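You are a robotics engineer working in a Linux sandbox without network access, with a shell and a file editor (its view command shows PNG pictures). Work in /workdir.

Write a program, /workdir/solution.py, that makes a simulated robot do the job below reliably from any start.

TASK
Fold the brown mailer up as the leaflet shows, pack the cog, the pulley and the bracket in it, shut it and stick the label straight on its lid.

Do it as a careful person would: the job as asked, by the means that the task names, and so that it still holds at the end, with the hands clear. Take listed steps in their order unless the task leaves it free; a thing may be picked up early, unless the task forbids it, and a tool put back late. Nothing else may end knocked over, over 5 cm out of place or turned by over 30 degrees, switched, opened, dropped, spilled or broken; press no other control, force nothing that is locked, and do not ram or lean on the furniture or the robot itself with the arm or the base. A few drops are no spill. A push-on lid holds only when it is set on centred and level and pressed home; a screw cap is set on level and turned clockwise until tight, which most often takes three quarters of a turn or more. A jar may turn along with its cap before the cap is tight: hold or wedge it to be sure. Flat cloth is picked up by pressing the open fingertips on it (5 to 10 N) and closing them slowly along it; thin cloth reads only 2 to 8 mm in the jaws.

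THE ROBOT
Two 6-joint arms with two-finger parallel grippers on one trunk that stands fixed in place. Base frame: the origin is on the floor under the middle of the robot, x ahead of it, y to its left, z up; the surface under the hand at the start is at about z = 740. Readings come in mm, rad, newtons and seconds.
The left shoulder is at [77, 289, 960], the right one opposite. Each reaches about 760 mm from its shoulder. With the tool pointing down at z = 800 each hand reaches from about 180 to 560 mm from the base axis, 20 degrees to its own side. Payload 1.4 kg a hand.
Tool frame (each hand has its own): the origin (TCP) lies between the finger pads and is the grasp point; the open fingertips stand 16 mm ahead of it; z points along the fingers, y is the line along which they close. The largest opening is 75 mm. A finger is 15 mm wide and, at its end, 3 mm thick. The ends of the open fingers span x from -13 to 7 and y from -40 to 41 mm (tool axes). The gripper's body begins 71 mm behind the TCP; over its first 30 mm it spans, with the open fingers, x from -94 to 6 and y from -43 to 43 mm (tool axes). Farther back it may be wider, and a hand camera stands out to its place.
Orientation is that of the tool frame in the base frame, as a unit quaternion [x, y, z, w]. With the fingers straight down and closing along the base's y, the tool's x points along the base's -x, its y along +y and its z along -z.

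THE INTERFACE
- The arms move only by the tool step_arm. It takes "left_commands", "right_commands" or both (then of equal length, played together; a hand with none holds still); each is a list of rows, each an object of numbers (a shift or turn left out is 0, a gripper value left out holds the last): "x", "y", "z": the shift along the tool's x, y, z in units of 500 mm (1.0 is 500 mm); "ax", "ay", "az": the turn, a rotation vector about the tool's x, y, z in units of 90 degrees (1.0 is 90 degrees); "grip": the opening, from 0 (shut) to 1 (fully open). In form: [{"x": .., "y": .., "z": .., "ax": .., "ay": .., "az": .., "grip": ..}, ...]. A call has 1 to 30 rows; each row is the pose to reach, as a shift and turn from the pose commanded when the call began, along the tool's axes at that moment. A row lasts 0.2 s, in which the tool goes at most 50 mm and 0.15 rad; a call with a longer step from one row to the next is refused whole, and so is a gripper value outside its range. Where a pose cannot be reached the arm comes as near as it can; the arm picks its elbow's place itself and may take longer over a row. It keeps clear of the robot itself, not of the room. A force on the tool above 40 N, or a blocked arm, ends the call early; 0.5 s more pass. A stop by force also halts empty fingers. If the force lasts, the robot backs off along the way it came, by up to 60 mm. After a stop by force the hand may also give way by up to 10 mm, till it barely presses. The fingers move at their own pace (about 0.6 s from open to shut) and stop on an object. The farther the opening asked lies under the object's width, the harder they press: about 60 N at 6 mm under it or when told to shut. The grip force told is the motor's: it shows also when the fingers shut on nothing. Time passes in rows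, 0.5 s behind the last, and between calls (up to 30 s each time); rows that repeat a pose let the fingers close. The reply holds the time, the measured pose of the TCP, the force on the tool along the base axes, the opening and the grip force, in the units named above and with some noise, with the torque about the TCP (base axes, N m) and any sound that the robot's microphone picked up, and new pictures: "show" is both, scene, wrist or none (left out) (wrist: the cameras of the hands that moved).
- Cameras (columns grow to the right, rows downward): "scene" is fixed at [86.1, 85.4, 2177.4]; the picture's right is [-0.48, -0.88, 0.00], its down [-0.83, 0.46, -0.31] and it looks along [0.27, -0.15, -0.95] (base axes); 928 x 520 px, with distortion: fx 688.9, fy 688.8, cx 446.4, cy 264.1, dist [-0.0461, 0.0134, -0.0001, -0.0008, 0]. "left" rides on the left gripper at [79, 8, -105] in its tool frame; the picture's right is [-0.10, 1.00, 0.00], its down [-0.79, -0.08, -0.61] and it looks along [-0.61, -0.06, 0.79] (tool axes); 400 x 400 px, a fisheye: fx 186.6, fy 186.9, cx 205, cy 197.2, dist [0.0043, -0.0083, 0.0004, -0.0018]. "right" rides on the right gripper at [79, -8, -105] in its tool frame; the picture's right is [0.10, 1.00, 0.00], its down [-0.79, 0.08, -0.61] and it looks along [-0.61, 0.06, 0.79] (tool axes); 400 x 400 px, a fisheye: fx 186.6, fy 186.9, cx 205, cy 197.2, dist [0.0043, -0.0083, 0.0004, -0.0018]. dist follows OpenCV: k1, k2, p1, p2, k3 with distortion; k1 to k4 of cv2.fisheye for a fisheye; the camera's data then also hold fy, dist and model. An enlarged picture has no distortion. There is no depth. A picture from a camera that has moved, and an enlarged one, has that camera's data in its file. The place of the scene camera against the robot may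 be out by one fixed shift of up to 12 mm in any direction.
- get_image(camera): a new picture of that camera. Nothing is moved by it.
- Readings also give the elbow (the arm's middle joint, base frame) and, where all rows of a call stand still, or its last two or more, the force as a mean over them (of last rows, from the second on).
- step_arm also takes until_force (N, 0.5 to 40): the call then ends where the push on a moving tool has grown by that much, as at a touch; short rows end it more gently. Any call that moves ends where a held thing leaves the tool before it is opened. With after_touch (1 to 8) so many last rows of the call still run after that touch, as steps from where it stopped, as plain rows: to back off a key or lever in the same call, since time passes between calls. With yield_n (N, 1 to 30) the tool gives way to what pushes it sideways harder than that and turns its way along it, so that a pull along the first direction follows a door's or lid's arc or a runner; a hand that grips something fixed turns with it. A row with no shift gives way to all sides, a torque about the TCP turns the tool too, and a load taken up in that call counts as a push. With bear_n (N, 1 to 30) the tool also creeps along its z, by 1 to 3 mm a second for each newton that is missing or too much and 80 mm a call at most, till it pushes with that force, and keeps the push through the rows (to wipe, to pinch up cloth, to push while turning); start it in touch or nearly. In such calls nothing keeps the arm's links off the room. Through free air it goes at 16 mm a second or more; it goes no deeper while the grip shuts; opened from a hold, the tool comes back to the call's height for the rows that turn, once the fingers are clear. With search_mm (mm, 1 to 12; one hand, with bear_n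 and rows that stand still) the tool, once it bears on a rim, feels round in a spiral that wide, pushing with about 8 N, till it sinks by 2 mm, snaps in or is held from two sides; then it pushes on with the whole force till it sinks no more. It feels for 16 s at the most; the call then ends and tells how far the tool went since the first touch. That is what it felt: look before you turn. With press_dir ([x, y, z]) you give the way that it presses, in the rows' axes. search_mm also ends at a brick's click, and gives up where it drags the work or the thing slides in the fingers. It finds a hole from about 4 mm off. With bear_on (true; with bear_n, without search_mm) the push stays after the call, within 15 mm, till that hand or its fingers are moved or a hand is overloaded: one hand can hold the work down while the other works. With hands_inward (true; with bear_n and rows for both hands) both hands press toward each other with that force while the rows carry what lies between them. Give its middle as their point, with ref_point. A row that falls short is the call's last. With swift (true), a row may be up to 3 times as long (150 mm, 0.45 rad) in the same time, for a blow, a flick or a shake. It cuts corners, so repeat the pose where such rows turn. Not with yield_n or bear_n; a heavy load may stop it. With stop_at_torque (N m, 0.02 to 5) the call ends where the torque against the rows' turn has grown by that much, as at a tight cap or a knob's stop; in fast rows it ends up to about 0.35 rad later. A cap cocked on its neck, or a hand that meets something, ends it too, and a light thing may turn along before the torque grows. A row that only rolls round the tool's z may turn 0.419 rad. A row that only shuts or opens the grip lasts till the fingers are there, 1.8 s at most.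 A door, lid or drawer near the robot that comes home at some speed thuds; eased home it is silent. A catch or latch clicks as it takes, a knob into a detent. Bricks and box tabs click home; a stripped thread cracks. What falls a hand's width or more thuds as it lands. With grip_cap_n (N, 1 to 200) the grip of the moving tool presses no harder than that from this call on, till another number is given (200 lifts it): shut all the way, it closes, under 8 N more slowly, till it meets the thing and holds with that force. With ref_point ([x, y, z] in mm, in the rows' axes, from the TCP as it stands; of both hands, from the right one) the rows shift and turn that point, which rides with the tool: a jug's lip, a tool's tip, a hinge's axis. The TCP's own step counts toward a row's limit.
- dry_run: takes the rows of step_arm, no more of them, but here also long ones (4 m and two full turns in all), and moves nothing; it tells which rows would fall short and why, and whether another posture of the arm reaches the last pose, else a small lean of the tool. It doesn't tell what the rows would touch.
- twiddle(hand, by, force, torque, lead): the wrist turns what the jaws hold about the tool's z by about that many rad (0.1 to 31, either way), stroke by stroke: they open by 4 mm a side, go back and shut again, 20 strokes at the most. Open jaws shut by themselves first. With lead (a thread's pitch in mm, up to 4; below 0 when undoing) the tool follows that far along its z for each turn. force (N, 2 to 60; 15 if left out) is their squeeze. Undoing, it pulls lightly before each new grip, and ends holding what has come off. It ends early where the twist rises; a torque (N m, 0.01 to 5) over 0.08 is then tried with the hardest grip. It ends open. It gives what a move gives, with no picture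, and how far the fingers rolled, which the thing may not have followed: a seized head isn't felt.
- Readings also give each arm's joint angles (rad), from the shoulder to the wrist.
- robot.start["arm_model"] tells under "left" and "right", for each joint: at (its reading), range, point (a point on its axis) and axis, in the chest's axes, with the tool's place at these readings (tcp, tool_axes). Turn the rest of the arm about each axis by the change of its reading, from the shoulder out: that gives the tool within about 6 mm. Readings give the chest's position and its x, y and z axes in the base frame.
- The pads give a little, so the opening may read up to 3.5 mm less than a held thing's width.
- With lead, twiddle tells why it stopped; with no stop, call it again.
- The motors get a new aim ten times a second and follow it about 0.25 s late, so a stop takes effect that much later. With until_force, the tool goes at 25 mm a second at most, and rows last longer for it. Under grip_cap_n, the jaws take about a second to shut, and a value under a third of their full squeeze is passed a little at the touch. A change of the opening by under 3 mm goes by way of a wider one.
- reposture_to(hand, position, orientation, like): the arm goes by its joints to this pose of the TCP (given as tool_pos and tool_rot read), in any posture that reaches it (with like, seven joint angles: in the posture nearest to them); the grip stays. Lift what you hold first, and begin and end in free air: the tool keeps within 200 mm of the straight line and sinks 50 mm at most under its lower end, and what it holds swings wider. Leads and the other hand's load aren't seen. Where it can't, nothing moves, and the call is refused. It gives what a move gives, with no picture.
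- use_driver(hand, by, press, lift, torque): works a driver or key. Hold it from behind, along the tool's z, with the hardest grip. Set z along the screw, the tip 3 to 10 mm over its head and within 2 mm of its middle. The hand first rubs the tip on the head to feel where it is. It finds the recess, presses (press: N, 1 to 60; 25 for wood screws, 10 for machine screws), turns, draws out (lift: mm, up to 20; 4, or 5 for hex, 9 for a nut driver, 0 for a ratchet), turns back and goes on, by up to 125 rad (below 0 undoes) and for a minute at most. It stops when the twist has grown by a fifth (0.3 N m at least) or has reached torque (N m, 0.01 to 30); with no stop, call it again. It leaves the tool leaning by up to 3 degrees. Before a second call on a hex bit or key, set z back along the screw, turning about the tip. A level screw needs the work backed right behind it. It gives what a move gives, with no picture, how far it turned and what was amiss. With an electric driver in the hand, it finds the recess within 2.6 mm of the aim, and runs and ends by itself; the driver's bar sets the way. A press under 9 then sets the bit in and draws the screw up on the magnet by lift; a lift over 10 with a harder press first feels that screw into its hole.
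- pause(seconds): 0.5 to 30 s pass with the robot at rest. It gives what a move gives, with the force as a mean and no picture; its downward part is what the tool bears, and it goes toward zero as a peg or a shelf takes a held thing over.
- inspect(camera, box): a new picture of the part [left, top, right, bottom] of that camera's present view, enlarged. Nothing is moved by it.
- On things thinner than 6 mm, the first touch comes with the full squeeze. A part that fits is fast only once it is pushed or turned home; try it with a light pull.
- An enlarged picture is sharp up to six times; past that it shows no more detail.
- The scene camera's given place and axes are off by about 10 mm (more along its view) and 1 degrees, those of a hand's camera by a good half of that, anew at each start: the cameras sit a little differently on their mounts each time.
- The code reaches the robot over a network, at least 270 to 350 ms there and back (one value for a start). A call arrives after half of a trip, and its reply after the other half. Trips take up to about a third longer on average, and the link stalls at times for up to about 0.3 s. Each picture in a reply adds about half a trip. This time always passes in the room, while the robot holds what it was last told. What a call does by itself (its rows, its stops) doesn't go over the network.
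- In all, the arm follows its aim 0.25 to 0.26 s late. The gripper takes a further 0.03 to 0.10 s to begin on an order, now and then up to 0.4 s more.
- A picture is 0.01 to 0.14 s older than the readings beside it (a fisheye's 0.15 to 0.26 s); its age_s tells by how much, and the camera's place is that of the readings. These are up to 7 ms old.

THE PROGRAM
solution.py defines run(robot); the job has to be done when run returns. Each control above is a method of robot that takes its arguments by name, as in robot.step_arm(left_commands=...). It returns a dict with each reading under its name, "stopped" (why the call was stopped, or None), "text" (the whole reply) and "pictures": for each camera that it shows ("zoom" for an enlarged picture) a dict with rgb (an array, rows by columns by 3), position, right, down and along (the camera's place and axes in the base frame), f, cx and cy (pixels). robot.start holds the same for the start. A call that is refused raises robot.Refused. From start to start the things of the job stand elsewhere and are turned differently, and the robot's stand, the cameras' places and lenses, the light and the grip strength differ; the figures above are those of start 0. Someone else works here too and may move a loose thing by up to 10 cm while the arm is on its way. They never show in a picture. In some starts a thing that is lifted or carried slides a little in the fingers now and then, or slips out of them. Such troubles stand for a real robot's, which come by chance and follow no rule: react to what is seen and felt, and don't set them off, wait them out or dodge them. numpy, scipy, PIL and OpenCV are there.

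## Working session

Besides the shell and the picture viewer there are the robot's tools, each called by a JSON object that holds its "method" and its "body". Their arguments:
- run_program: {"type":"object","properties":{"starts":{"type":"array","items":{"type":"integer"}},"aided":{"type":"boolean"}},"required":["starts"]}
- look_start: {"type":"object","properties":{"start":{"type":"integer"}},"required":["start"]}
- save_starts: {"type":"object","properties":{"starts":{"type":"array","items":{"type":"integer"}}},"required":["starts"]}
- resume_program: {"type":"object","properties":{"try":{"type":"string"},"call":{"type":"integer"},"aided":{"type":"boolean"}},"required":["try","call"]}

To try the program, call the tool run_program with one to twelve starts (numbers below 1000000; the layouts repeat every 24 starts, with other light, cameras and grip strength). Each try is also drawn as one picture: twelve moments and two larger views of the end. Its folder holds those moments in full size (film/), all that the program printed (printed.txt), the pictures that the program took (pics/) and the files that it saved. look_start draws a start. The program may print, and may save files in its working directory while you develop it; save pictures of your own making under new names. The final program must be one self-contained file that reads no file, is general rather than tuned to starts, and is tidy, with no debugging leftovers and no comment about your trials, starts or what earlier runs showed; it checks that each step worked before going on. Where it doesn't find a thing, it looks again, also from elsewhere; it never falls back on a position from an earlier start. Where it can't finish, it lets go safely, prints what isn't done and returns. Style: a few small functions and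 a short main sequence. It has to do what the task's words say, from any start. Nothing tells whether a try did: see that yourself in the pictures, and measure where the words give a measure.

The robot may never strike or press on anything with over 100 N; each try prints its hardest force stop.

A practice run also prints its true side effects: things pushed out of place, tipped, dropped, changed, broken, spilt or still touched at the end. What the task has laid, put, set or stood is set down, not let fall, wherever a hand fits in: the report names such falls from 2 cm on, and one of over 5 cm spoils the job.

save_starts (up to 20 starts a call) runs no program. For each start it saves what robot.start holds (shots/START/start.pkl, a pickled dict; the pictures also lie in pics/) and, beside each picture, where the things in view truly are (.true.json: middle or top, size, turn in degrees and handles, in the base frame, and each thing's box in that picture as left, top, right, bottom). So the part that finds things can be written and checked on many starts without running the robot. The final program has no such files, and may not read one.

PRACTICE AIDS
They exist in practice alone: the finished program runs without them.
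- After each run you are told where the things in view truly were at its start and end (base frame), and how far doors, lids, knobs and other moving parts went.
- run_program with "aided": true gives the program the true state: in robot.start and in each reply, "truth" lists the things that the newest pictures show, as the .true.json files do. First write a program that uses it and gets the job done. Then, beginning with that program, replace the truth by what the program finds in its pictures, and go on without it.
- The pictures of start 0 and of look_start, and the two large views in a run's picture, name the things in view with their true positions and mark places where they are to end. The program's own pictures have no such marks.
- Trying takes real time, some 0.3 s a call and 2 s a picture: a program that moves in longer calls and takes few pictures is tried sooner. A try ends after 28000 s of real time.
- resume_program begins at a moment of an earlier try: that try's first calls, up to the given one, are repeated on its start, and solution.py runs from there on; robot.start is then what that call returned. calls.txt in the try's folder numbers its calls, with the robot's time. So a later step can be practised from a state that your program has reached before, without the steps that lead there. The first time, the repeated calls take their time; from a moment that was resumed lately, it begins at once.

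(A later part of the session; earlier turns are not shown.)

```bash
cd /workdir/dev; cat calib.py fold.py parts.py table.py
```

```text
from arm import *

# ---------------------------------------------------------------- calibration
FINGER_ENDS = np.array([(5.5, -38.7, -0.4), (5.5, 38.7, -0.4)])


def finger_ends(view, tips):
    """Pixels of the ends of the two open fingers."""
    grey = cv2.GaussianBlur(view.rgb[..., 0], (0, 0), 0.7)
    found = []
    for end in FINGER_ENDS:
        at, root = view.project(apply(tips, [end, end + vec(0, np.sign(end[1]) * 6, -45)]))
        size = np.linalg.norm(at - root)
        rows, columns = np.indices(grey.shape)
        pixels = np.stack([columns, rows], -1)
        near = np.linalg.norm(pixels - at, axis=-1) < size
        dark, light = np.percentile(grey[near], (3, 60))
        _, parts, stats, _ = cv2.connectedComponentsWithStats(np.uint8(near & (grey < (dark + light) / 2)))
        finger = pixels[parts == 1 + stats[1:, cv2.CC_STAT_AREA].argmax()]
        way = (at - root) / size
        reach = finger @ way
        last = finger[reach > reach.max() - size / 12].mean(0)
        found.append(last + way * (reach.max() + 0.4 - last @ way))
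    return np.array(found)


def fit_arms(sights, blank):
    """Fit the arms' errors to what their cameras saw: (motor angles, the view posed against the blank, the pixels of
    the fingertips) for each picture. Gives the blank's pose as the arms have it."""
    size = ERROR_SPREAD.size
    loads = {hand: [gravity_torques(hand.name, q) for q, _, _ in seen] for hand, seen in sights.items()}
    fingers = {hand: np.median([pixels for _, _, pixels in seen], 0) for hand, seen in sights.items()}
    known = {}

    def tips_for(hand, errors):
        key = (hand.name, errors[:4].tobytes())
        if key not in known:
            known[key] = [true_tips(hand.name, q, errors, load) for (q, _, _), load in zip(sights[hand], loads[hand])]
        return known[key]

    def unpack(x):
        return blank @ planar(*x[:3]) @ inverse(blank), x[3:].reshape(-1, *ERROR_SPREAD.shape) * ERROR_SPREAD

    def residuals(x):
        moved, all_errors = unpack(x)
        out = [x[3:]]
        for hand, errors in zip(sights, all_errors):
            unmount = inverse(hand.mount @ nudge(errors[4]))
            for tips, (_, view, _) in zip(tips_for(hand, errors), sights[hand]):
                gap = inverse(tips) @ moved @ view.pose @ unmount
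                out += [gap[:3, 3] / 0.7, rotvec(gap[:3, :3]) / 0.003]
            out.append((view.project(apply(view.pose @ unmount, FINGER_ENDS)) - fingers[hand]).ravel() / 0.3)
        return np.concatenate(out)

    fit = least_squares(residuals, np.zeros(3 + len(sights) * size), loss='soft_l1', f_scale=2, max_nfev=15)
    fit_arms.res = fit.fun[2 * size:]  #D
    moved, all_errors = unpack(fit.x)
    for hand, errors in zip(sights, all_errors):
        hand.errors = errors
    return moved @ blank


def posture(point, heading, pitch=0.0, bank=0.0, part=(0, 0, 0)):
    """A pose of the right hand: camera toward heading, leaning that way by pitch and to the right of it by bank.
    This part of the hand (fingertip frame) lies at the point."""
    axes = turn(EZ, heading) @ turn(EY, pitch) @ turn(EX, bank) @ np.diag([1.0, -1, -1])
    return frame(axes, point) @ frame(p=-vec(*part))


def pointing(point, azimuth, dip, roll, part=(0, 0, 0)):
    """A pose of the right hand: fingers toward azimuth, dipping by dip, the camera rolled from below toward the left."""
    axes = turn(EZ, azimuth) @ turn(EY, dip) @ turn(EX, roll) @ aim(EX, -EZ)
    return frame(axes, point) @ frame(p=-vec(*part))


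def for_hand(hand, pose):
    """A pose given for the right hand in the box frame, mirrored if it is the left hand that takes it."""
    return np.diag([-hand.side, 1, 1, 1]) @ pose @ np.diag([1, -hand.side, 1, 1])


def park(rig, hand):
    rig.jump(hand, posture((200, 560 * hand.side, TABLE + 240), 180))


VIEWPOINTS = [posture((170, 0, 110), -90), posture((150, -40, 100), -90, 42, -30), posture((50, -70, 100), -90, 38, 10),
              posture((-20, 0, 110), -82, 12, -43), posture((50, -40, 100), 0, 30, 10), pointing((110, 55, 110), 165, 50, 100),
              posture((55, 110, 80), 0, 35), pointing((120, 55, 90), 168, 36, -40), pointing((110, -40, 80), 175, 48, -25),
              posture((170, 20, 90), -90, -20, -40), posture((70, -50, 70), -75, 22, -22), posture((85, 0, 60), -90, 35)]


def calibrate(rig, blank, count):
    """Look at the flat blank from several postures to learn where hands and cameras truly are. Gives its pose."""
    sights = {hand: [] for hand in rig.hands}
    place = table_pose(*np.clip(blank[:2, 3], (380, -30), (430, 70)), -90)
    before = rig.scene_view(surroundings(blank, {}))
    place_camera(before, blank)
    for hand in rig.hands:
        rig.move(hand, Step(grip=OPEN))
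        for pose in VIEWPOINTS[:count]:
            rig.jump(hand, place @ for_hand(hand, pose))
            rig.wait()
            view = rig.hand_view(hand)
            fingers = finger_ends(view, hand.pose)
            if place_camera(view, blank) > 110:
                sights[hand].append((hand.q, view, fingers))
        park(rig, hand)
        if len(sights[hand]) < 0.6 * count:
            raise Failed(f'the {hand.name} camera does not see the blank')
    after = rig.scene_view(surroundings(blank, {}))
    place_camera(after, blank)
    if np.linalg.norm(apply(before.pose @ inverse(after.pose), blank[:3, 3]) - blank[:3, 3]) > 3:
        raise Failed('the blank moved while it was looked at')
    found = fit_arms(sights, blank)
    view = rig.scene_view(surroundings(found, {}))
    given = view.pose
    place_camera(view, found)
    rig.scene_error = view.pose @ inverse(given) @ rig.scene_error
    note('calibrated', [len(s) for s in sights.values()], fit_arms.res.std(), np.abs(fit_arms.res).max())  #D
    return found
from calib import *

# ---------------------------------------------------------------- handling the mailer
def arc(centre, radius, degrees, start, toward=EZ):
    return vec(*centre) + radius * (np.cos(np.radians(degrees)) * start + np.sin(np.radians(degrees)) * toward)


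def sweep(first, last, step=10.0):
    return np.linspace(first, last, int(abs(last - first) / step) + 2)


def track(view, pose, folds, bent, yaws):
    """Fit the mailer to a picture. Gives its pose and folds, the number of points of its outline that agree,
    and the share of it that would lie where bare table shows."""
    card, chart = card_map(view, pose), Chart(view, pose, 480, 3)
    score, rough, names = chart.of(card), dict(folds), list(folds)
    for _ in range(2):
        pose = chart.match(score, faces_of(rough), pose, yaws, 0.0004)[0]
        for name in bent:
            def fit(angle):
                return np.sum(score * chart.cover(faces_of({**rough, name: angle}), pose)) - abs(angle - folds[name])
            rough[name] = max(folds[name] + np.arange(-36, 37, 4), key=fit)
        yaws = range(-4, 5, 2)
    spread = np.array([8 if name in bent else 2 for name in names])
    def state(x):
        return pose @ planar(*x[:3] * (4, 4, 2)), {name: rough[name] + d for name, d in zip(names, x[3:] * spread)}
    x, agree = fit_outline(view, card, state, np.zeros(3 + len(names)), (12, 8, 6, 4, 3))
    pose, folds = state(x)
    covered = score[chart.cover(faces_of(folds), pose) > 0]
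    return pose, folds, agree, np.sum(covered < -0.5) / (np.sum(covered != 0) + 1)


class Mailer:
    def __init__(self, rig, pose):
        self.rig, self.pose, self.folds = rig, pose, dict.fromkeys(list(PANELS)[1:], 0.0)

    def path(self, hand, steps):
        """Steps given for the right hand in the box frame, as this hand has to take them."""
        flip = np.diag([-hand.side, 1, 1, 1])
        steps = [step if isinstance(step, Step) else Step(step) for step in steps]
        return [Step(None if pose is None else self.pose @ for_hand(hand, pose), grip,
                     None if push is None else (self.pose @ flip)[:3, :3] @ vec(*push),
                     None if part is None else vec(1, -hand.side, 1) * part) for pose, grip, push, part in steps]

    def move(self, hand, *steps, **options):
        return self.rig.move(hand, *self.path(hand, steps), **options)

    def move_both(self, paths, **options):
        return self.rig.move_both({hand: self.path(hand, steps) for hand, steps in paths.items()}, **options)

    def press(self, hand, pose, grip, force, height=25):
        self.move(hand, Step(frame(p=height * EZ) @ pose, grip))
        self.move(hand, pose, Step(push=-force * EZ), speed=60)

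    def release(self, hand, height=40):
        self.rig.move(hand, Step(push=FREE), frame(p=height * EZ) @ hand.goal, speed=100)

    def look(self, **expected):
        """Find the mailer and the angles of its creases again. Those named have been bent to about the given angles."""
        bent = {name.replace('_', ' '): angle for name, angle in expected.items()}
        self.folds.update(bent)
        for margin, yaws in ((45, range(-12, 13, 3)), (220, range(-180, 180, 4))):
            pose, folds, agree, stray = track(self.rig.scene_view(surroundings(self.pose, self.folds, margin)), self.pose, self.folds, bent, yaws)
            self.seen = agree, stray  #D
            if agree > 20 and stray < 0.12:
                self.pose, self.folds = pose, folds
                return
        raise Failed('the mailer is not to be seen as it should be')
from fold import *

# ---------------------------------------------------------------- the parts
def circle(radius, centre=(0, 0)):
    return np.array([arc((*centre, 0), radius, a, EX, EY)[:2] for a in range(0, 360, 12)])


class Part(NamedTuple):
    """Its outline, its colour (the logarithms of red to green and of green to blue) and its place along the box."""
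    outline: np.ndarray
    colour: tuple
    place: float


PARTS = {
    'cog': Part(circle(20.5), (0.7, -1.1), -51),
    'bracket': Part(vec((-22, -16), (22, -16), (22, -9), (0, -9), (-15, 6), (-15, 16), (-22, 16)), (-1.3, 0.12), 51),
    'pulley': Part(circle(18.5), (0.4, 2.2), 0),
}
PARTS_AREA = table_pose(490, 230)
PAD = (-2, 0, -3)       # where the fingers hold a part (fingertip frame)
PACKING_PITCH = 40
HULL = np.array([(x, y * w, z) for z, back, w in ((0, -6, 38), (-20, -22, 43), (-50, -48, 55), (-75, -94, 62))
                 for x in (6, back) for y in (-1, 1)] + [(97, y, z) for y in (-20, 20) for z in (-116, -140)], float)


def spot_part(view, name, near, radius, least=0.5):
    """The pose of a part that the view shows within radius of a pose, or None."""
    part, chart = PARTS[name], Chart(view, near @ shift(0, 0, 8), radius, max(1.0, radius / 200))
    chroma = view.chroma()
    along = chroma @ unit(part.colour)
    coloured = (along > 0.52 * np.linalg.norm(part.colour)) & (along > 0.96 * np.linalg.norm(chroma, axis=-1))
    score = chart.of(np.where(coloured, 1.0, -0.3 * (view.rgb.max(-1) > 70)))
    faces = [raised(part.outline, z) for z in range(0, 17, 4)]
    pose, mean = chart.match(score, faces, near, range(0, 360, 4) if name == 'bracket' else [0])
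    spot_part.mean = mean  #D
    return pose if mean > least else None


def find_part(rig, name, overview):
    """Look closely at where a part shows from above or, if it does not, search for it with the hands' cameras."""
    pose = spot_part(overview, name, PARTS_AREA, 380, 0.08)
    if pose is not None:
        pose = spot_part(rig.scene_view(apply(pose, raised(circle(70)))), name, pose, 60)
    for hand, x, y in ((rig.left, 330, 420), (rig.left, 480, 300), (rig.left, 330, 220), (rig.right, 400, -300)):
        if pose is None:
            rig.jump(hand, posture((x, y, TABLE + 260), 180, 10))
            rig.wait()
            pose = spot_part(rig.hand_view(hand), name, table_pose(x + 100, y), 260)
            park(rig, hand)
    if pose is None:
        raise Failed(f'the {name} is nowhere to be seen')
    note('found', name, pose, spot_part.mean)  #D
    return pose


def find_parts(rig, names):
    overview = rig.scene_view(apply(PARTS_AREA, raised(circle(390))))
    return {name: find_part(rig, name, overview) for name in names}


def grasps(name, pitches):
    """Ways to take a part: the fingertips' pose in its frame, and its width there."""
    if name == 'bracket':
        ways = [((0, -11), heading, 44) for heading in (-90, 90)]
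        ways += [(point, along + back + askew, 7) for point, along in (((14, -12.5), 0), ((-18.5, 12), 90))
                 for back in (0, 180) for askew in (-40, -20, 0, 20, 40) if len(pitches) > 1]
    else:
        ways = [((0, 0), heading, np.ptp(PARTS[name].outline) + 2) for heading in range(0, 360, 15)]
    return [(posture((*point, 9), heading, pitch, 0, PAD), width) for point, heading, width in ways for pitch in pitches]


def ease(hand, pose, others):
    """How freely the hand takes this pose at the table between other parts: 1 with ease, under 0 not at all."""
    hull = apply(pose, HULL)
    gaps = [np.maximum(hull[:, 0] - 162, hull[:, 2] - 860).min()]
    gaps += [np.maximum(np.linalg.norm(hull[:, :2] - T[:2, 3], axis=1) - 26, hull[:, 2] - TABLE - 18).min() for T in others]
    return min(1.0, min(gaps) / 20, solve_arm(hand.name, pose)[1] / 0.25) if min(gaps) > -25 else -9.0


def best_grasp(hand, name, pose, others, pitches):
    """The easiest way to take the part: its ease, the fingertips' pose in the part's frame, and the width there."""
    homeward = unit(vec(60, 300 * hand.side, TABLE) - pose[:3, 3])
    def rated(grasp, width):
        T = pose @ grasp
        askew = (0.5 * abs(grasp[0, 1] * grasp[1, 1]) + 0.2 * (grasp[1, 3] > 0)) * (name == 'bracket')
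        return ease(hand, T, others) + 0.1 * (np.cross(EZ, T[:3, 1]) @ homeward - 1) - 0.1 * abs(T[2, 2] + 0.8) - askew, grasp, width
    ways = [way for way in grasps(name, pitches) if (pose @ way[0])[:3, 0] @ homeward > -0.4]
    return max((rated(*way) for way in ways), key=lambda way: way[0])


def pick(rig, hand, name, places, pitches):
    """Take a part, with a last look from close by. Gives the fingertips' pose in its frame, or None if it is not held."""
    others = [pose for other, pose in places.items() if other != name]
    _, grasp, width = best_grasp(hand, name, places[name], others, pitches)
    rig.move(hand, Step(grip=min(OPEN, width + 28)))
    rig.jump(hand, shift(0, 0, 110) @ places[name] @ grasp)
    rig.move(hand, shift(0, 0, 45) @ places[name] @ grasp, Step(), Step())
    seen = spot_part(rig.hand_view(hand), name, places[name], 70)
    note('close look', name, None if seen is None else ((inverse(places[name]) @ seen)[:2, 3], yaw_of(inverse(places[name]) @ seen)), spot_part.mean)  #D
    if seen is not None and np.linalg.norm(seen[:3, 3] - places[name][:3, 3]) < 20 and abs(yaw_of(inverse(places[name]) @ seen)) < 15:
        rig.move(hand, shift(0, 0, 25) @ seen @ grasp, seen @ grasp, *SHUT, Step(), speed=70)
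        note('grasped', hand.opening, width)  #D
        if max(1.5, width - 7) < hand.opening < max(20, width + 5) and rig.move(hand, shift(0, 0, 35) @ seen @ grasp, speed=70, loose=False):
            return grasp
        rig.move(hand, Step(grip=min(OPEN, width + 28)), Step())
    rise(rig, hand)
    return None


def rise(rig, hand):
    rig.move(hand, Step(push=FREE), shift(0, 0, max(0, TABLE + 130 - hand.goal[2, 3])) @ hand.goal)
    park(rig, hand)


def is_ready(hand, name, places, table):
    """Whether the part lies out of the mailer's way, and so that it can be taken for packing."""
    others = [pose for other, pose in places.items() if other != name]
    return table.is_aside(places[name], 34) and best_grasp(hand, name, places[name], others, [PACKING_PITCH])[0] > 0.4


def put_aside(rig, hand, name, places, table):
    """Move a part to the nearest place where it is ready for packing."""
    others = [pose for other, pose in places.items() if other != name]
    grasp = pick(rig, hand, name, places, (-10, 5, 20, 30, PACKING_PITCH, 47))
    if grasp is None:
        return
    def laid(x, y):
        heading = np.degrees(np.arctan2(300 * hand.side - y, 60 - x))
        return table_pose(x, y, heading - yaw_of(grasp))
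    def cost(pose):
        crowding = sum(max(0, 85 - np.linalg.norm(pose[:3, 3] - other[:3, 3])) for other in others)
        fit = min(ease(hand, pose @ grasp, others), best_grasp(hand, name, pose, others, [PACKING_PITCH])[0])
        return np.linalg.norm(pose[:3, 3] - places[name][:3, 3]) / 600 + crowding / 20 - 2 * fit
    spots = [laid(x, y) for x in range(380, 641, 40) for y in range(340, 561, 35) if table.is_aside(table_pose(x, y), 46)]
    if name == 'bracket' and grasp[0, 3] > 7:
        spots = [spot @ planar(0, 0, yaw) for spot in spots for yaw in (-65, 65)]
    first, last = places[name], min(spots, key=cost, default=places[name])
    swing = yaw_of(last @ grasp) % 360 - yaw_of(first @ grasp) % 360
    way = [shift(*t * (last[:3, 3] - first[:3, 3]) + 35 * EZ) @ first @ planar(0, 0, t * swing) @ grasp for t in (0.33, 0.67, 1)]
    note('aside', name, first[:2, 3], last[:2, 3], swing)  #D
    if rig.move(hand, *way, speed=120, loose=False):
        rig.move(hand, last @ grasp, Step(push=-1.5 * EZ), speed=60, loose=False)
    rig.move(hand, Step(grip=min(OPEN, hand.opening + 20), push=FREE), Step(), Step())
    rise(rig, hand)


def make_ready(rig, names, table, only=None):
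    """Bring the parts (or only one of them) out of the mailer's way and within easy reach. Gives their poses."""
    for _ in range(4 * len(names)):
        places = find_parts(rig, names)
        waiting = [name for name in names if only in (None, name) and not is_ready(rig.left, name, places, table)]
        if not waiting:
            return places
        put_aside(rig, rig.left, max(waiting, key=lambda name: places[name][1, 3]), places, table)
    raise Failed('the parts cannot be brought out of the way')


def lay_in(box, hand, x):
    """Set the held part down on the floor of the box."""
    bank, opening = 18 * np.sign(x), hand.opening + 9
    pose = posture((x, 10 if x else 14, 12 + 0.35 * abs(bank)), -90, PACKING_PITCH if x else 38, bank, PAD)
    way = [shift(*p) @ pose for p in ((170, -50, 110), (0, -45, 110), (-0.25 * x, -15, 70), (-0.12 * x, -3, 28))]
    if box.rig.move(hand, shift(0, 0, 50) @ hand.goal, *box.path(hand, way[:2]), speed=120, loose=False):
        box.move(hand, *way[2:], pose, Step(push=-2 * EZ), speed=70, loose=False)
        box.move(hand, Step(grip=opening, push=FREE), Step(), Step(), *way[:0:-1], speed=70)
        box.move(hand, way[0])
    rise(box.rig, hand)


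def is_packed(box, name):
    """Whether the part shows inside the box, from above or else to the left hand's camera."""
    rig, floor = box.rig, box.pose @ shift(0, 0, CARD)
    def shows(view):
        pose = spot_part(view, name, floor, 100)
        note('packed?', name, None if pose is None else (inverse(floor) @ pose)[:2, 3], spot_part.mean)  #D
        return pose is not None and np.all(np.abs((inverse(floor) @ pose)[:2, 3]) < (80, 45))
    if shows(rig.scene_view(apply(floor, raised(circle(120))))):
        return True
    box.expect(check=0)
    rig.jump(rig.left, box.pose @ posture((-150, -40, 160), -110, -10))
    rig.move(rig.left, Step(box.pose @ posture((0, 10, 110), -130, -10), OPEN), Step(), Step())
    view = rig.hand_view(rig.left)
    rig.move(rig.left, box.pose @ posture((-200, -40, 160), -110, -10))
    park(rig, rig.left)
    return shows(view)


def pack(box, table):
    rig, names = box.rig, list(PARTS)
    for _ in range(5 * len(PARTS)):
        box.look()
        places = make_ready(rig, names, table, names[0])
        if pick(rig, rig.left, names[0], places, [PACKING_PITCH]) is not None:
            lay_in(box, rig.left, PARTS[names[0]].place)
            box.look()
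            names = names[is_packed(box, names[0]):]
        if not names:
            return
    raise Failed(f'the {names[0]} does not get into the box')
from parts import *

# ---------------------------------------------------------------- the place to work
BLANK_MIDDLE, BLANK_RADIUS = vec(0, 45, 0), 252
# What the hands and the mailer sweep at the height of the things on the table (box frame).
WORKING_ROOM = both_halves([(265, -200), (318, -80), (318, 105), (245, 150), (150, 200)])
LOW_ROOM = both_halves([(262, -50), (285, 50), (285, 130)])


def distances(mask):
    """From each cell to the edge of a mask, below 0 inside it."""
    return cv2.distanceTransform(np.uint8(mask == 0), cv2.DIST_L2, 5) - cv2.distanceTransform(np.uint8(mask > 0), cv2.DIST_L2, 5)


class Table:
    """The table as the scene camera shows it, and the places chosen on it for the flat blank and for the box."""

    def __init__(self, view, blank, places):
        self.chart = chart = Chart(view, table_pose(500, 0), 640, 4)
        card, light = chart.of(card_map(view, blank)), chart.of(view.rgb[..., 0])
        x, y = chart.points[..., 0], chart.points[..., 1]
        wood = cv2.morphologyEx(np.uint8((card < 0) & (light > 0.68 * np.median(light[card < 0]))), cv2.MORPH_OPEN, np.ones((3, 3)))
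        self.front, self.left = x[0, wood.sum(0) > 0.35 * wood.sum(0).max()].min(), y[wood.sum(1) > 0.3 * wood.sum(1).max(), 0].max()
        loose = chart.cover(faces_of({}), blank) + sum(chart.cover([raised(circle(34), 8)], pose) for pose in places)
        busy = (card == 0) & chart.seen & (x > self.front + 30) & (y < self.left - 12) & (distances(loose) > 2)
        busy = cv2.morphologyEx(np.uint8(busy), cv2.MORPH_OPEN, np.ones((4, 4)))
        self.room = chart.cell * distances(cv2.morphologyEx(busy, cv2.MORPH_CLOSE, np.ones((9, 9))))
        self.flat = self.station(375, 100, np.vstack([rim(WORKING_ROOM, 10)[0], rim(PANELS['tuck'][3], 10)[0]]))
        self.upright = self.station(405, 75, rim(WORKING_ROOM, 10)[0])
        way = apply(self.flat, BLANK_MIDDLE) - apply(blank, BLANK_MIDDLE)
        swept = sum(chart.cover(faces_of({}), shift(*t * way) @ blank) for t in np.linspace(0, 1, 9))
        swept += chart.cover([raised(circle(BLANK_RADIUS + 12, BLANK_MIDDLE[:2])), raised(LOW_ROOM)], self.flat)
        self.aside = chart.cell * distances(swept + chart.cover([raised(LOW_ROOM)], self.upright))

    def at(self, values, points):
        return sample(values, self.chart.cells(points).reshape(1, -1, 2)).min()

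    def station(self, best_x, inset, outline):
        """The place nearest to best_x that is at least inset from the table's edge and has room for the outline."""
        def cost(pose):
            lack = max(0, 10 - self.at(self.room, apply(pose, raised(outline)))) + max(0, self.front + inset - pose[0, 3])
            return abs(pose[0, 3] - best_x) + 0.3 * abs(pose[1, 3] - 25) + 4 * lack
        return min((table_pose(x, y, -90) for x in range(best_x - 25, 445, 5) for y in range(0, 111, 5)), key=cost)

    def is_aside(self, pose, margin):
        p = pose[:3, 3]
        return min(self.at(self.aside, p), self.at(self.room, p) - 15, p[0] - self.front, self.left - p[1]) > margin


def slide(box, target, force=9.0):
    """Press both hands on the flat blank, either side of its middle, and slide it toward a pose."""
    rig, start, end = box.rig, box.pose @ shift(*BLANK_MIDDLE), target @ shift(*BLANK_MIDDLE)
    def spot(hand):
        spots = [hand.side * radius * blend(start, end, 0.5)[1, :3] for radius in (110, 100, 120, 130, 90, 80)]
        return next((p for p in spots if on_blank(circle(14, (BLANK_MIDDLE + p)[:2])).all()), spots[-1])
    def step(hand, t, height=2.0, press=force):
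        at, ahead = (apply(blend(start, end, u), spot(hand) + height * EZ) for u in (t, t + 0.01))
        return Step(frame(aim((0.25, -0.3 * hand.side, -1), (-1, hand.side, 0)), at), 0.0, press * (0.55 * unit(ahead - at) - EZ))
    for hand in rig.hands:
        if hand.goal[2, 3] > TABLE + 150:
            rig.jump(hand, step(hand, 0, 120).pose)
    rig.move_both({hand: [step(hand, 0, 30, 0)] for hand in rig.hands})
    rig.move_both({hand: [step(hand, 0, press=0), Step(push=-force * EZ)] for hand in rig.hands}, speed=50)
    rig.move_both({hand: [step(hand, t) for t in np.linspace(0, 1, 7)] for hand in rig.hands}, speed=60)
    rig.move_both({hand: [Step(push=-force * EZ), Step(push=FREE), step(hand, 1, 30, 0)] for hand in rig.hands}, speed=80)
    box.pose = target


def bring_blank(box, station):
    """Slide the flat blank to its station and turn it there till its lid points away from the robot."""
    middle = apply(station, BLANK_MIDDLE)
    for _ in range(14):
        box.look()
        off, yaw = np.linalg.norm(apply(box.pose, BLANK_MIDDLE) - middle), wrap(yaw_of(box.pose) - yaw_of(station))
        if off < 8 and abs(yaw) < 4:
            return
        slide(box, about(middle, EZ, yaw if off > 22 else yaw - np.clip(yaw, -62, 62)) @ station)
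    raise Failed('the blank does not slide to its place')
```

```bash
cd /workdir/dev; cat steps.py shut.py
```

```text
from table import *

FLOOR_HOLD = pointing((33, 0, 3), 178, 62, 0, (6, 0, 0))
REAR_HOLD = pointing((44, 28, 3), 190, 62, 0, (6, 0, 0))
BOX_HOLD = posture((32, 2, 3), -90, 36, -13, (6, 0, 0))
FLAP_HOLD = posture((-143, 0, 3), -82, 12, -43, (6, 0, 0))
HOLD = 19.0


def handle(y, pitch, slope=50):
    """The pose that pinches the raised end of the side flap."""
    return about(vec(168, 0, 1.4), EY, 90 - slope) @ posture((168, y, 48), -90, pitch)


def regrip(box, hand, pose):
    box.move(hand, Step(grip=12), pose, *SHUT)


def lift_flap(box, hand, helper):
    """Raise the end of a flat side flap by pressing a finger against its edge, pinch it, and start both its creases."""
    def edge(angle, radius, push=FREE):
        opening = np.interp(angle, (20, 80), (50, 20))
        return Step(posture(arc((166, 0, 0), radius, angle, EX), -90, 0, -6, (0, -opening / 2, 0)), opening, push)
    c = (-hand.side * 150, 0, 0)
    box.expect(check=0)
    box.move_both({hand: [Step(posture((220, 0, 90), -90), 50)], helper: [Step(shift(120, 0, 90) @ FLAP_HOLD, 0)]})
    box.press(helper, FLAP_HOLD, 0, 14)
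    box.move(hand, edge(15, 82))
    box.move(hand, edge(0, 77), edge(0, 77, -2 * EZ), edge(0, 69.5, -2 * EZ), speed=40)
    box.move_both({hand: [Step(push=(-9, 0, -2))], helper: [Step(push=(-5, 0, -16))]}, speed=40)
    box.move(hand, *(edge(a, 69.5, -arc(FREE, 9 * min(1, (75 - a) / 40), max(0, a - 10), EX)) for a in sweep(5, 55)), speed=60)
    box.move_both({hand: [edge(68, 62, -2 * EX), edge(76, 52, -2 * EX), Step(handle(0, 0, 76), 12, FREE), *SHUT],
                   helper: [Step(push=-15 * EZ)]}, speed=60)
    box.peek('lift', hand, c)
    box.move(hand, *(Step(shift(-2, 0, 4) @ handle(0, 0, a), None, (-4, 0, 8)) for a in (76, 86)), speed=60)
    box.peek('pull', hand, c)
    box.move(hand, Step(push=FREE), *(handle(0, 0, a) for a in sweep(85, 50)))
    box.expect(**{hand.name + '_top': 20, hand.name + '_inner': 25})


def tipped(angle):
    """The floor tipped up about its back crease (above 0) or its front crease (below 0)."""
    return about(vec(0, np.copysign(HALF_DEPTH, angle), CARD / 2), -EX, angle)


def twist(box, hand, grasp, first, last):
    box.move(hand, *(tipped(a) @ grasp for a in sweep(first, last)), speed=80)


def carry(box, hand, target):
    """Slide the blank to a new place by its pinched flap."""
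    grasp = inverse(box.pose) @ hand.goal
    box.rig.move(hand, *(blend(box.pose, target, t) @ grasp for t in np.linspace(0, 1, 5)), speed=80)
    box.pose = target


def take_handle(box, hand, grasp):
    box.move(hand, Step(handle(0, 0, 55) @ shift(0, 0, -70), 40), handle(0, 0, 45) @ shift(0, 0, -30))
    box.move(hand, handle(0, 0, 45), Step(grip=15), grasp, *SHUT, speed=80)


def leave_handle(box, hand):
    box.move(hand, Step(grip=25), handle(0, 0, 48), handle(0, 0, 55) @ shift(0, 0, -70))


def start_walls(box):
    left, right = box.rig.hands
    lift_flap(box, right, left)
    leave_handle(box, right)
    box.release(left, 60)
    box.look(right_top=12, right_inner=32)
    lift_flap(box, left, right)
    grasp = handle(5, -20)
    regrip(box, left, grasp)
    box.release(right, 30)
    box.press(right, posture((30, -85, 3), 0, 25, 5, (6, 0, 0)), 0, HOLD)
    twist(box, left, grasp, 0, -58)
    twist(box, left, grasp, -58, -30)
    box.release(right, 100)
    twist(box, left, grasp, -30, 0)
    box.press(right, posture((55, 113, 3), 0, 35, 0, (6, 0, 0)), 0, HOLD, 60)
    regrip(box, left, handle(-20, 38))
    for grasp, first, top, rest, then in ((handle(-20, 38), 0, 60, 30, handle(-20, 80)), (handle(-20, 80), 30, 88, 46, handle(0, 20))):
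        twist(box, left, grasp, first, top)
        twist(box, left, grasp, top, rest)
        regrip(box, left, tipped(rest) @ then)
    box.release(right, 20)
    box.move(right, posture((220, 113, 60), 0, 35, 0), shift(190, 0, 150) @ FLOOR_HOLD)
    twist(box, left, handle(0, 20), 46, -4)
    box.expect(check=1)
    box.look(back=36, front=26, left_top=12, left_inner=36)


def against_handle(box, steps, **options):
    """The right hand pushes along the box's depth, and the left one, on the flap, takes the counter force."""
    left, right = box.rig.hands
    grasp, counter = handle(0, 0), []
    for step in steps:
        (x, y, z), (_, along, down) = apply(step.pose, step.part), step.push
        height = max(0, z + down * (HALF_DEPTH - y * np.sign(along)) / max(abs(along), 0.1))
        counter.append(Step(grasp, None, (0, -along * min(1, 0.4 + height / 40), 0), apply(inverse(grasp), (-x, y, height))))
    box.move_both({right: steps, left: counter}, **options)


def overbend_back(box):
    left, right = box.rig.hands
    def behind(a, push=0.0, radius=None):
        lean = (np.interp(a, (62, 100, 160), v) for v in ((160, 195, 192), (48, 45, 43), (100, 80, 58)))
        radius = radius or np.interp(a, (62, 100, 125, 133), (190, 165, 88, 56))
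        tip = arc(arc((60, HALF_DEPTH, 1.4), radius, a, EY), 3, a - 90, EY)
        return Step(pointing(tip, *lean, (6, 0, 0)), 0, arc(FREE, push / radius, a + 90, EY), FREE)
    start = behind(53).pose
    box.move(right, shift(130, -130, 60) @ start, shift(100, 0, 0) @ start)
    box.expect(check=0)
    twist(box, left, handle(0, 0), 0, -30)
    box.peek('tilted')
    box.move(right, start, behind(60))
    twist(box, left, handle(0, 0), -30, 0)
    box.peek('flat')
    for a0, a1 in ((62, 100), (100, 125), (125, 133), (133, 146), (146, 152)):
        against_handle(box, [behind(a, np.interp(a, (50, 85, 133, 146, 152), (0, 220, 220, 550, 750))) for a in sweep(a0, a1)], speed=100)
        box.peek(a1, right, (0, 60, 0), (6, 0, 0), back=a1)
    against_handle(box, [behind(a, np.interp(a, (85, 150), (0, 150))) for a in sweep(150, 72, 6)])
    box.expect(check=1, back=87)
    box.move(right, shift(100, 0, 20) @ behind(72).pose, shift(190, 0, 150) @ FLOOR_HOLD)
    box.look(back=82)


def overbend_front(box):
    left, right = box.rig.hands
    def hook(a, push=0.0):
        tip = arc(arc((55, -HALF_DEPTH, 0), WALL, a, -EY), -13, max(a, 70), -EY)
        return Step(posture(tip, 0, 25, 20, (0, 22, 0)), 44, arc(FREE, push, a + 90 + max(0, 45 - a), -EY))
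    box.press(right, REAR_HOLD, 0, HOLD, 60)
    leave_handle(box, left)
    box.look()
    box.move(left, Step(shift(0, -20, 60) @ hook(25).pose, 44), shift(0, -10, 0) @ hook(25).pose)
    box.expect(check=0)
    box.move(left, *(hook(a, np.interp(a, (25, 58, 140), (0, 4, 6.5))) for a in sweep(25, 140)), speed=60)
    box.peek('hook', left, part=(0, 22, 0), front=140)
    for a, f in ((148, 11), (153, 14)):
        box.move(left, hook(a, f), speed=60)
        box.peek('hook', left, part=(0, 22, 0))
    box.move(left, *(hook(a, np.interp(a, (80, 140), (0, 5))) for a in sweep(140, 76)), shift(0, -3, 60) @ hook(76).pose)
    box.expect(check=1, front=84)
    box.look(front=80)
    take_handle(box, left, handle(0, 0))
    box.release(right, 100)


def fold_ear(box, hand, side):
    name = hand.name + ('_back_ear' if side > 0 else '_front_ear')
    leans = ((168, 165), (32, 40), (-40, -32)) if side > 0 else ((162, 180), (36, 48), (-35, -22))
    def at(a, push=0.0):
        tip = arc((EAR_FOLD, side * 55.5, 23), 38, a - 7, EX, -side * EY)
        return Step(pointing(tip, *(np.interp(a, (0, 135), v) for v in leans)), 0,
                    arc(-EZ * push * np.interp(a, (70, 130), (0, 0.8)), push, a + 90, EX, -side * EY))
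    start = shift(0, min(0, side * 6), 0) @ at(-28).pose
    box.move(hand, Step(shift(80, 0, 40) @ start @ frame(turn(EZ, 15)), 0), shift(30, 0, 10) @ start, start)
    box.expect(check=0)
    last = 158 if side > 0 else 140
    for a0, a1 in ((-5, 110), (110, last)):
        box.move(hand, *(at(a, np.interp(a, (0, 20, 60, 140), (0, 1.5, 1.8, 3.3))) for a in sweep(a0, a1)), speed=50)
        box.peek(a1, hand, (-hand.side * 40, side * 50, 0), **{name: a1})
    box.move(hand, *(at(a, np.interp(a, (80, 140), (0, 2.5))) for a in sweep(last, 55, 20)))
    box.expect(check=1, **{name: 77})
    box.move(hand, shift(60, 0, 50) @ at(55).pose)
    box.look(**{name: 78})


def raise_side(box, hand):
    def carried(a):
        return shift(*arc((HALF_LENGTH - 168, 0, 0), 74.8, a, EX)) @ handle(-10, 25, np.interp(a, (0, 88), (50, 102)))
    n, c = hand.name, (-hand.side * 90, 0, 0)
    box.expect(check=0)
    take_handle(box, hand, carried(0))
    box.move(hand, *map(carried, sweep(0, 88)), speed=80)
    box.peek('raised', hand, c, **{n + '_outer': 80})
    box.move(hand, *map(carried, sweep(88, 50)), Step(grip=30), shift(0, 0, 40) @ carried(50))
    box.look(**{hand.name + '_outer': 40, hand.name + '_inner': 30})


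def straddle(x, z, opening, tilt, push=FREE, lean=27, y=-12):
    return Step(about(vec(x, y, z), EX, lean) @ posture((x, y, z), -90, 0, -tilt, (6, opening / 2, 0)), opening, vec(*push))


def roll_side(box, hand):
    def over(a):
        tip = arc(arc((HALF_LENGTH, 0, 0), 74.8, a, EX), 45, a + np.interp(a, (48, 90), (36, 62)), EX)
        return straddle(*tip[::2], 60, min(40, a + 6))
    n, c = hand.name, (-hand.side * 80, 0, 0)
    box.move(hand, straddle(210, 150, 60, 20), straddle(200, 80, 60, 30))
    box.move(hand, *map(over, sweep(26, 90)), straddle(48, 76, 52, 25, (0, 0, -2), 30, -5),
             straddle(52, 52, 44, 10, (0, 0, -1.5), 38, 10), speed=60)
    box.peek('over', hand, c, (6, 22, 0), **{n + '_outer': 90, n + '_back_ear': 90, n + '_front_ear': 90})
    box.move(hand, straddle(65, 36, 30, 0, (0, 0, -2), 38, 15), straddle(80, 32, 15, 0, (0, 0, -1), 38, 15),
             straddle(84.5, 30, 8, 0, FREE, 38, 15), speed=40)
    box.folds.update({f'{hand.name} {part}': 90.0 for part in ('outer', 'top', 'inner', 'front ear', 'back ear')})
    box.peek('closed', hand, c, (6, 4, 0), **{n + '_top': 90, n + '_inner': 90})


def palm(grip, force, tilt=0):
    """The hand astride the rolled wall, pressing its top with the palm."""
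    pose = about(vec(90, 0, 72), EY, -tilt) @ straddle(85, 10, 10, 0, FREE, 40, 32).pose
    return Step(pose, grip, -force * EZ, (6, 0, -87))


def behind_lid(a, push=0.0):
    return Step(pointing(arc((62, HALF_DEPTH + 3, 1), 185, a, EY), 165, 45, 100, (6, 0, 0)), 0, -push * EY)


def before_front(a, push=0.0):
    return Step(posture(arc((70, -53, 1), 55, a, -EY), -75, 22, -22, (-6, 0, 0)), 0, push * EY)


def hold_back(box, hand):
    box.move(hand, shift(140, -130, 60) @ behind_lid(55).pose, Step(shift(110, 0, 0) @ behind_lid(55).pose, 0), behind_lid(57))
    box.expect(check=0)
    box.move(hand, behind_lid(75, 0.2), behind_lid(92, 0.6), speed=60)
    box.peek('back', hand, (0, 70, 0), (6, 0, 0))


def leave_back(box, hand):
    box.move(hand, behind_lid(65), shift(110, 0, 20) @ behind_lid(65).pose, shift(140, -130, 60) @ behind_lid(55).pose)
    box.expect(check=1, back=83)


def push_front(box, hand):
    box.move(hand, shift(20, 0, 110) @ before_front(50).pose, before_front(50))
    box.move(hand, before_front(75, 0.5), before_front(90, 1.5), speed=40)
    box.peek('front', hand, (0, -70, 0), (-6, 0, 0), front=90)
    box.move(hand, before_front(60), shift(20, 0, 110) @ before_front(55).pose)


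def square_walls(box, hand):
    hold_back(box, hand)
    leave_back(box, hand)
    box.look()
    push_front(box, hand)
    box.look()


def press_home(box, hand):
    c = (-hand.side * 80, 0, 0)
    clicks = box.rig.clicks
    for stroke in [((22, 13, 3), (12, 13))] + [((6, force), (opening, force)) for force, opening in ((20, 12), (24, 10), (27, 12), (27, 10), (27, 12), (27, 12))]:
        if box.rig.clicks == clicks:
            box.move(hand, palm(*stroke[0]), Step(), Step(), palm(*stroke[1]), Step(), Step(), speed=40)
            box.peek(stroke, hand, c, (6, 0, 0)); box.fine(hand.name)
    box.move(hand, palm(12, 0), speed=80)
    box.expect(**{hand.name + '_top': 90, hand.name + '_inner': 90})


def lock_side(box, hand, helper):
    c = (-hand.side * 80, 0, 0)
    box.expect(check=0)
    box.move(helper, Step(push=FREE), shift(25, 0, 20) @ BOX_HOLD)
    box.move(helper, shift(40, -10, 90) @ BOX_HOLD, shift(140, -130, 60) @ behind_lid(55).pose)
    box.move(hand, palm(13, 0), palm(13, 6), palm(22, 6), speed=40)
    box.look()
    hold_back(box, helper)
    press_home(box, hand)
    leave_back(box, helper)
    box.look()


def leave_side(box, hand):
    box.move(hand, Step(push=FREE), straddle(75, 30, 30, 0, FREE, 35, 12), straddle(75, 100, 30, 0, FREE, 35, -20), speed=80)
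    box.move(hand, straddle(180, 160, 30, 0, FREE, 20, -60))


def hold_side(box, hand):
    box.move(hand, Step(grip=16), straddle(82, 40, 16, 0, FREE, 25, 0), speed=80)
    box.move(hand, *SHUT, Step(push=-5 * EZ))


def make_side(box, hand):
    fold_ear(box, hand, 1)
    fold_ear(box, hand, -1)
    square_walls(box, hand)
    raise_side(box, hand)
    roll_side(box, hand)
from steps import *

# ---------------------------------------------------------------- shutting the lid
HINGE = vec(0, 54.5, 69.4)
LID = TUCK_FOLD - LID_FOLD


def swung(lid, tuck=0.0):
    """How the upright lid, or its tuck flap, moves as their creases bend."""
    return shift(0, np.interp(lid, (0, 15), (0, -4)), 0) @ about(HINGE, EX, lid) @ about(HINGE + LID * EZ, EX, tuck)


def take_side(box, hand):
    def at(z, opening):
        return Step(posture((89.5, -28 - 1.0 * (z - 52), z), -90, 48, 0, (6, 0, 0)), opening)
    box.move(hand, Step(shift(60, 0, 40) @ at(100, 30).pose, 30), at(100, 30))
    box.move(hand, at(53, 30), *SHUT, Step(push=-5 * EZ), speed=80)


def drop_side(box, hand):
    box.move(hand, Step(grip=16, push=FREE), posture((91, -86, 110), -90, 48, 0, (6, 0, 0)), speed=80)
    box.move(hand, posture((200, -80, 150), -90, 25))


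def steady(box, hand):
    """Bear on the top of a side wall from outside, clear of the lid's way."""
    pose = about(vec(88, 5, 71), EY, 45) @ posture((88, 5, 71), -90, 10, 0, (6, 4.5, 0))
    box.move(hand, Step(shift(70, -30, 50) @ pose, 9), shift(20, 0, 5) @ pose)
    box.move(hand, shift(0, 0, 3) @ pose, Step(), Step(), Step(pose, None, -9 * EZ), speed=40)


def fold_tuck(box, hand, first=0):
    spot = HINGE + (42, 1.4, LID + 42)
    def at(a, opening=None, push=0.0):
        lid = np.interp(a, (30, 88, 100), (-2, -6, 2))
        pose = swung(lid, a) @ about(spot, EX, min(0, 76 - a - lid)) @ pointing(spot, 180, 22, 0, (6, -(opening or 2) / 2, 0))
        return Step(pose, opening, push * unit((HINGE - 8 * EY - apply(swung(lid, a), spot)) * (0, 1, 1)))
    start, away = at(first).pose, shift(100, -40, 0) @ at(0).pose @ frame(turn(EX, 15))
    box.move(hand, Step(away, 50), shift(55, 0, 10) @ start, start, *SHUT)
    box.expect(check=0)
    box.move(hand, *(at(a, None, np.interp(a, (40, 82), (0, 5))) for a in sweep(first, 82)), speed=80)
    box.peek('tuck', hand, (0, 50, 150))
    for a0, a1 in ((85, 105), (105, 116)):
        box.move(hand, *(at(a, np.interp(a, (85, 122), (4, 30)), 5) for a in sweep(a0, a1)), speed=60)
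        box.peek('tuck', hand, (0, 50, 150))
    box.move(hand, *(at(a, 40) for a in sweep(110, 70, 20)), shift(70, 0, 5) @ at(70, 40).pose, away)
    box.expect(check=1)
    box.look(tuck=65)


def fold_wing(box, hand):
    def at(x, y, opening):
        return Step(pointing(HINGE + (WING_FOLD + x, 2 + y, 45), np.interp(x, (-20, 60), (180, 155)), 25, 0, (0, opening / 2, 0)), opening)
    c = (-hand.side * 70, 50, 120)
    box.move(hand, Step(shift(0, 0, 70) @ at(90, 25, 58).pose, 58), at(85, 25, 58), at(42, 25, 58))
    box.expect(check=0)
    box.move(hand, *(at(*arc(FREE, 46, a, EX, -EY)[:2], 58) for a in sweep(-20, 70)), speed=80)
    box.peek('wing', hand, c)
    box.move(hand, *(at(*arc(FREE, 46, a, EX, -EY)[:2], 58) for a in sweep(70, 120)), speed=80)
    box.peek('wing', hand, c)
    box.move(hand, at(-35, -22, 30), at(-38, -9, 11), Step(), Step(), speed=60)
    box.peek('wing', hand, c)
    box.move(hand, at(-30, -35, 45), at(0, -45, 58), at(30, -35, 58), shift(0, 0, 60) @ at(90, -35, 58).pose)
    box.expect(check=1, **{hand.name + '_wing': 92})
    box.look(**{hand.name + '_wing': 90})


def tuck_in(box, hand):
    def astride(lid, depth, opening, push=0.0, slack=0.0, pull=0.0):
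        rear = apply(swung(lid), HINGE + (15, 1.4 + slack, LID - depth))
        pose = about(rear, EX, np.interp(lid, (0, 65), (0, 40))) @ posture(rear, 0, 30, 0, (6, -opening / 2, 0))
        return Step(pose, opening, swung(lid)[:3, :3] @ (0, 0.3 * push - pull, -push))
    start = astride(0, -30, 58, slack=14)
    box.move(hand, Step(shift(100, -40, 20) @ start.pose, 58), shift(0, 0, 25) @ start.pose)
    box.expect(check=0)
    for a in ((0, -15, 60, 2, 12), (0, 5, 60, 3, 12), (0, 22, 54, 4, 8), (0, 28, 44, 3), (20, 30, 41, 2, 0, 1.5), (45, 32, 39, 1, 0, 2.5), (66, 34, 38, 0, 0, 3), (76, 34, 38, 0, 0, 3.3), (76, 14, 44, -1.5, 0, 2.5)):
        box.move(hand, astride(*a), speed=50)
        box.peek(a, hand, (0, 0, 100), lid=a[0], tuck=110)


def on_lid(lid, force, opening=50):
    """One finger on the lid, the other before the front wall."""
    tip = apply(swung(lid), HINGE + (25, 2, LID - 20))
    return Step(about(tip, EX, 20) @ posture(tip, 0, 30, 0, (6, -opening / 2, 0)), opening, -force * swung(lid)[:3, 1])


def press_lid(box, hand):
    box.move(hand, on_lid(80, 3), on_lid(88, 3), on_lid(88, 3, 16), Step(), Step(), speed=40)
    box.peek('squeezed', hand, (0, 0, 100))
    box.move(hand, on_lid(88, 3), on_lid(90, 5), on_lid(88, 0), on_lid(55, 0), speed=40)
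    box.move(hand, posture((200, 0, 200), -45, 20))
```

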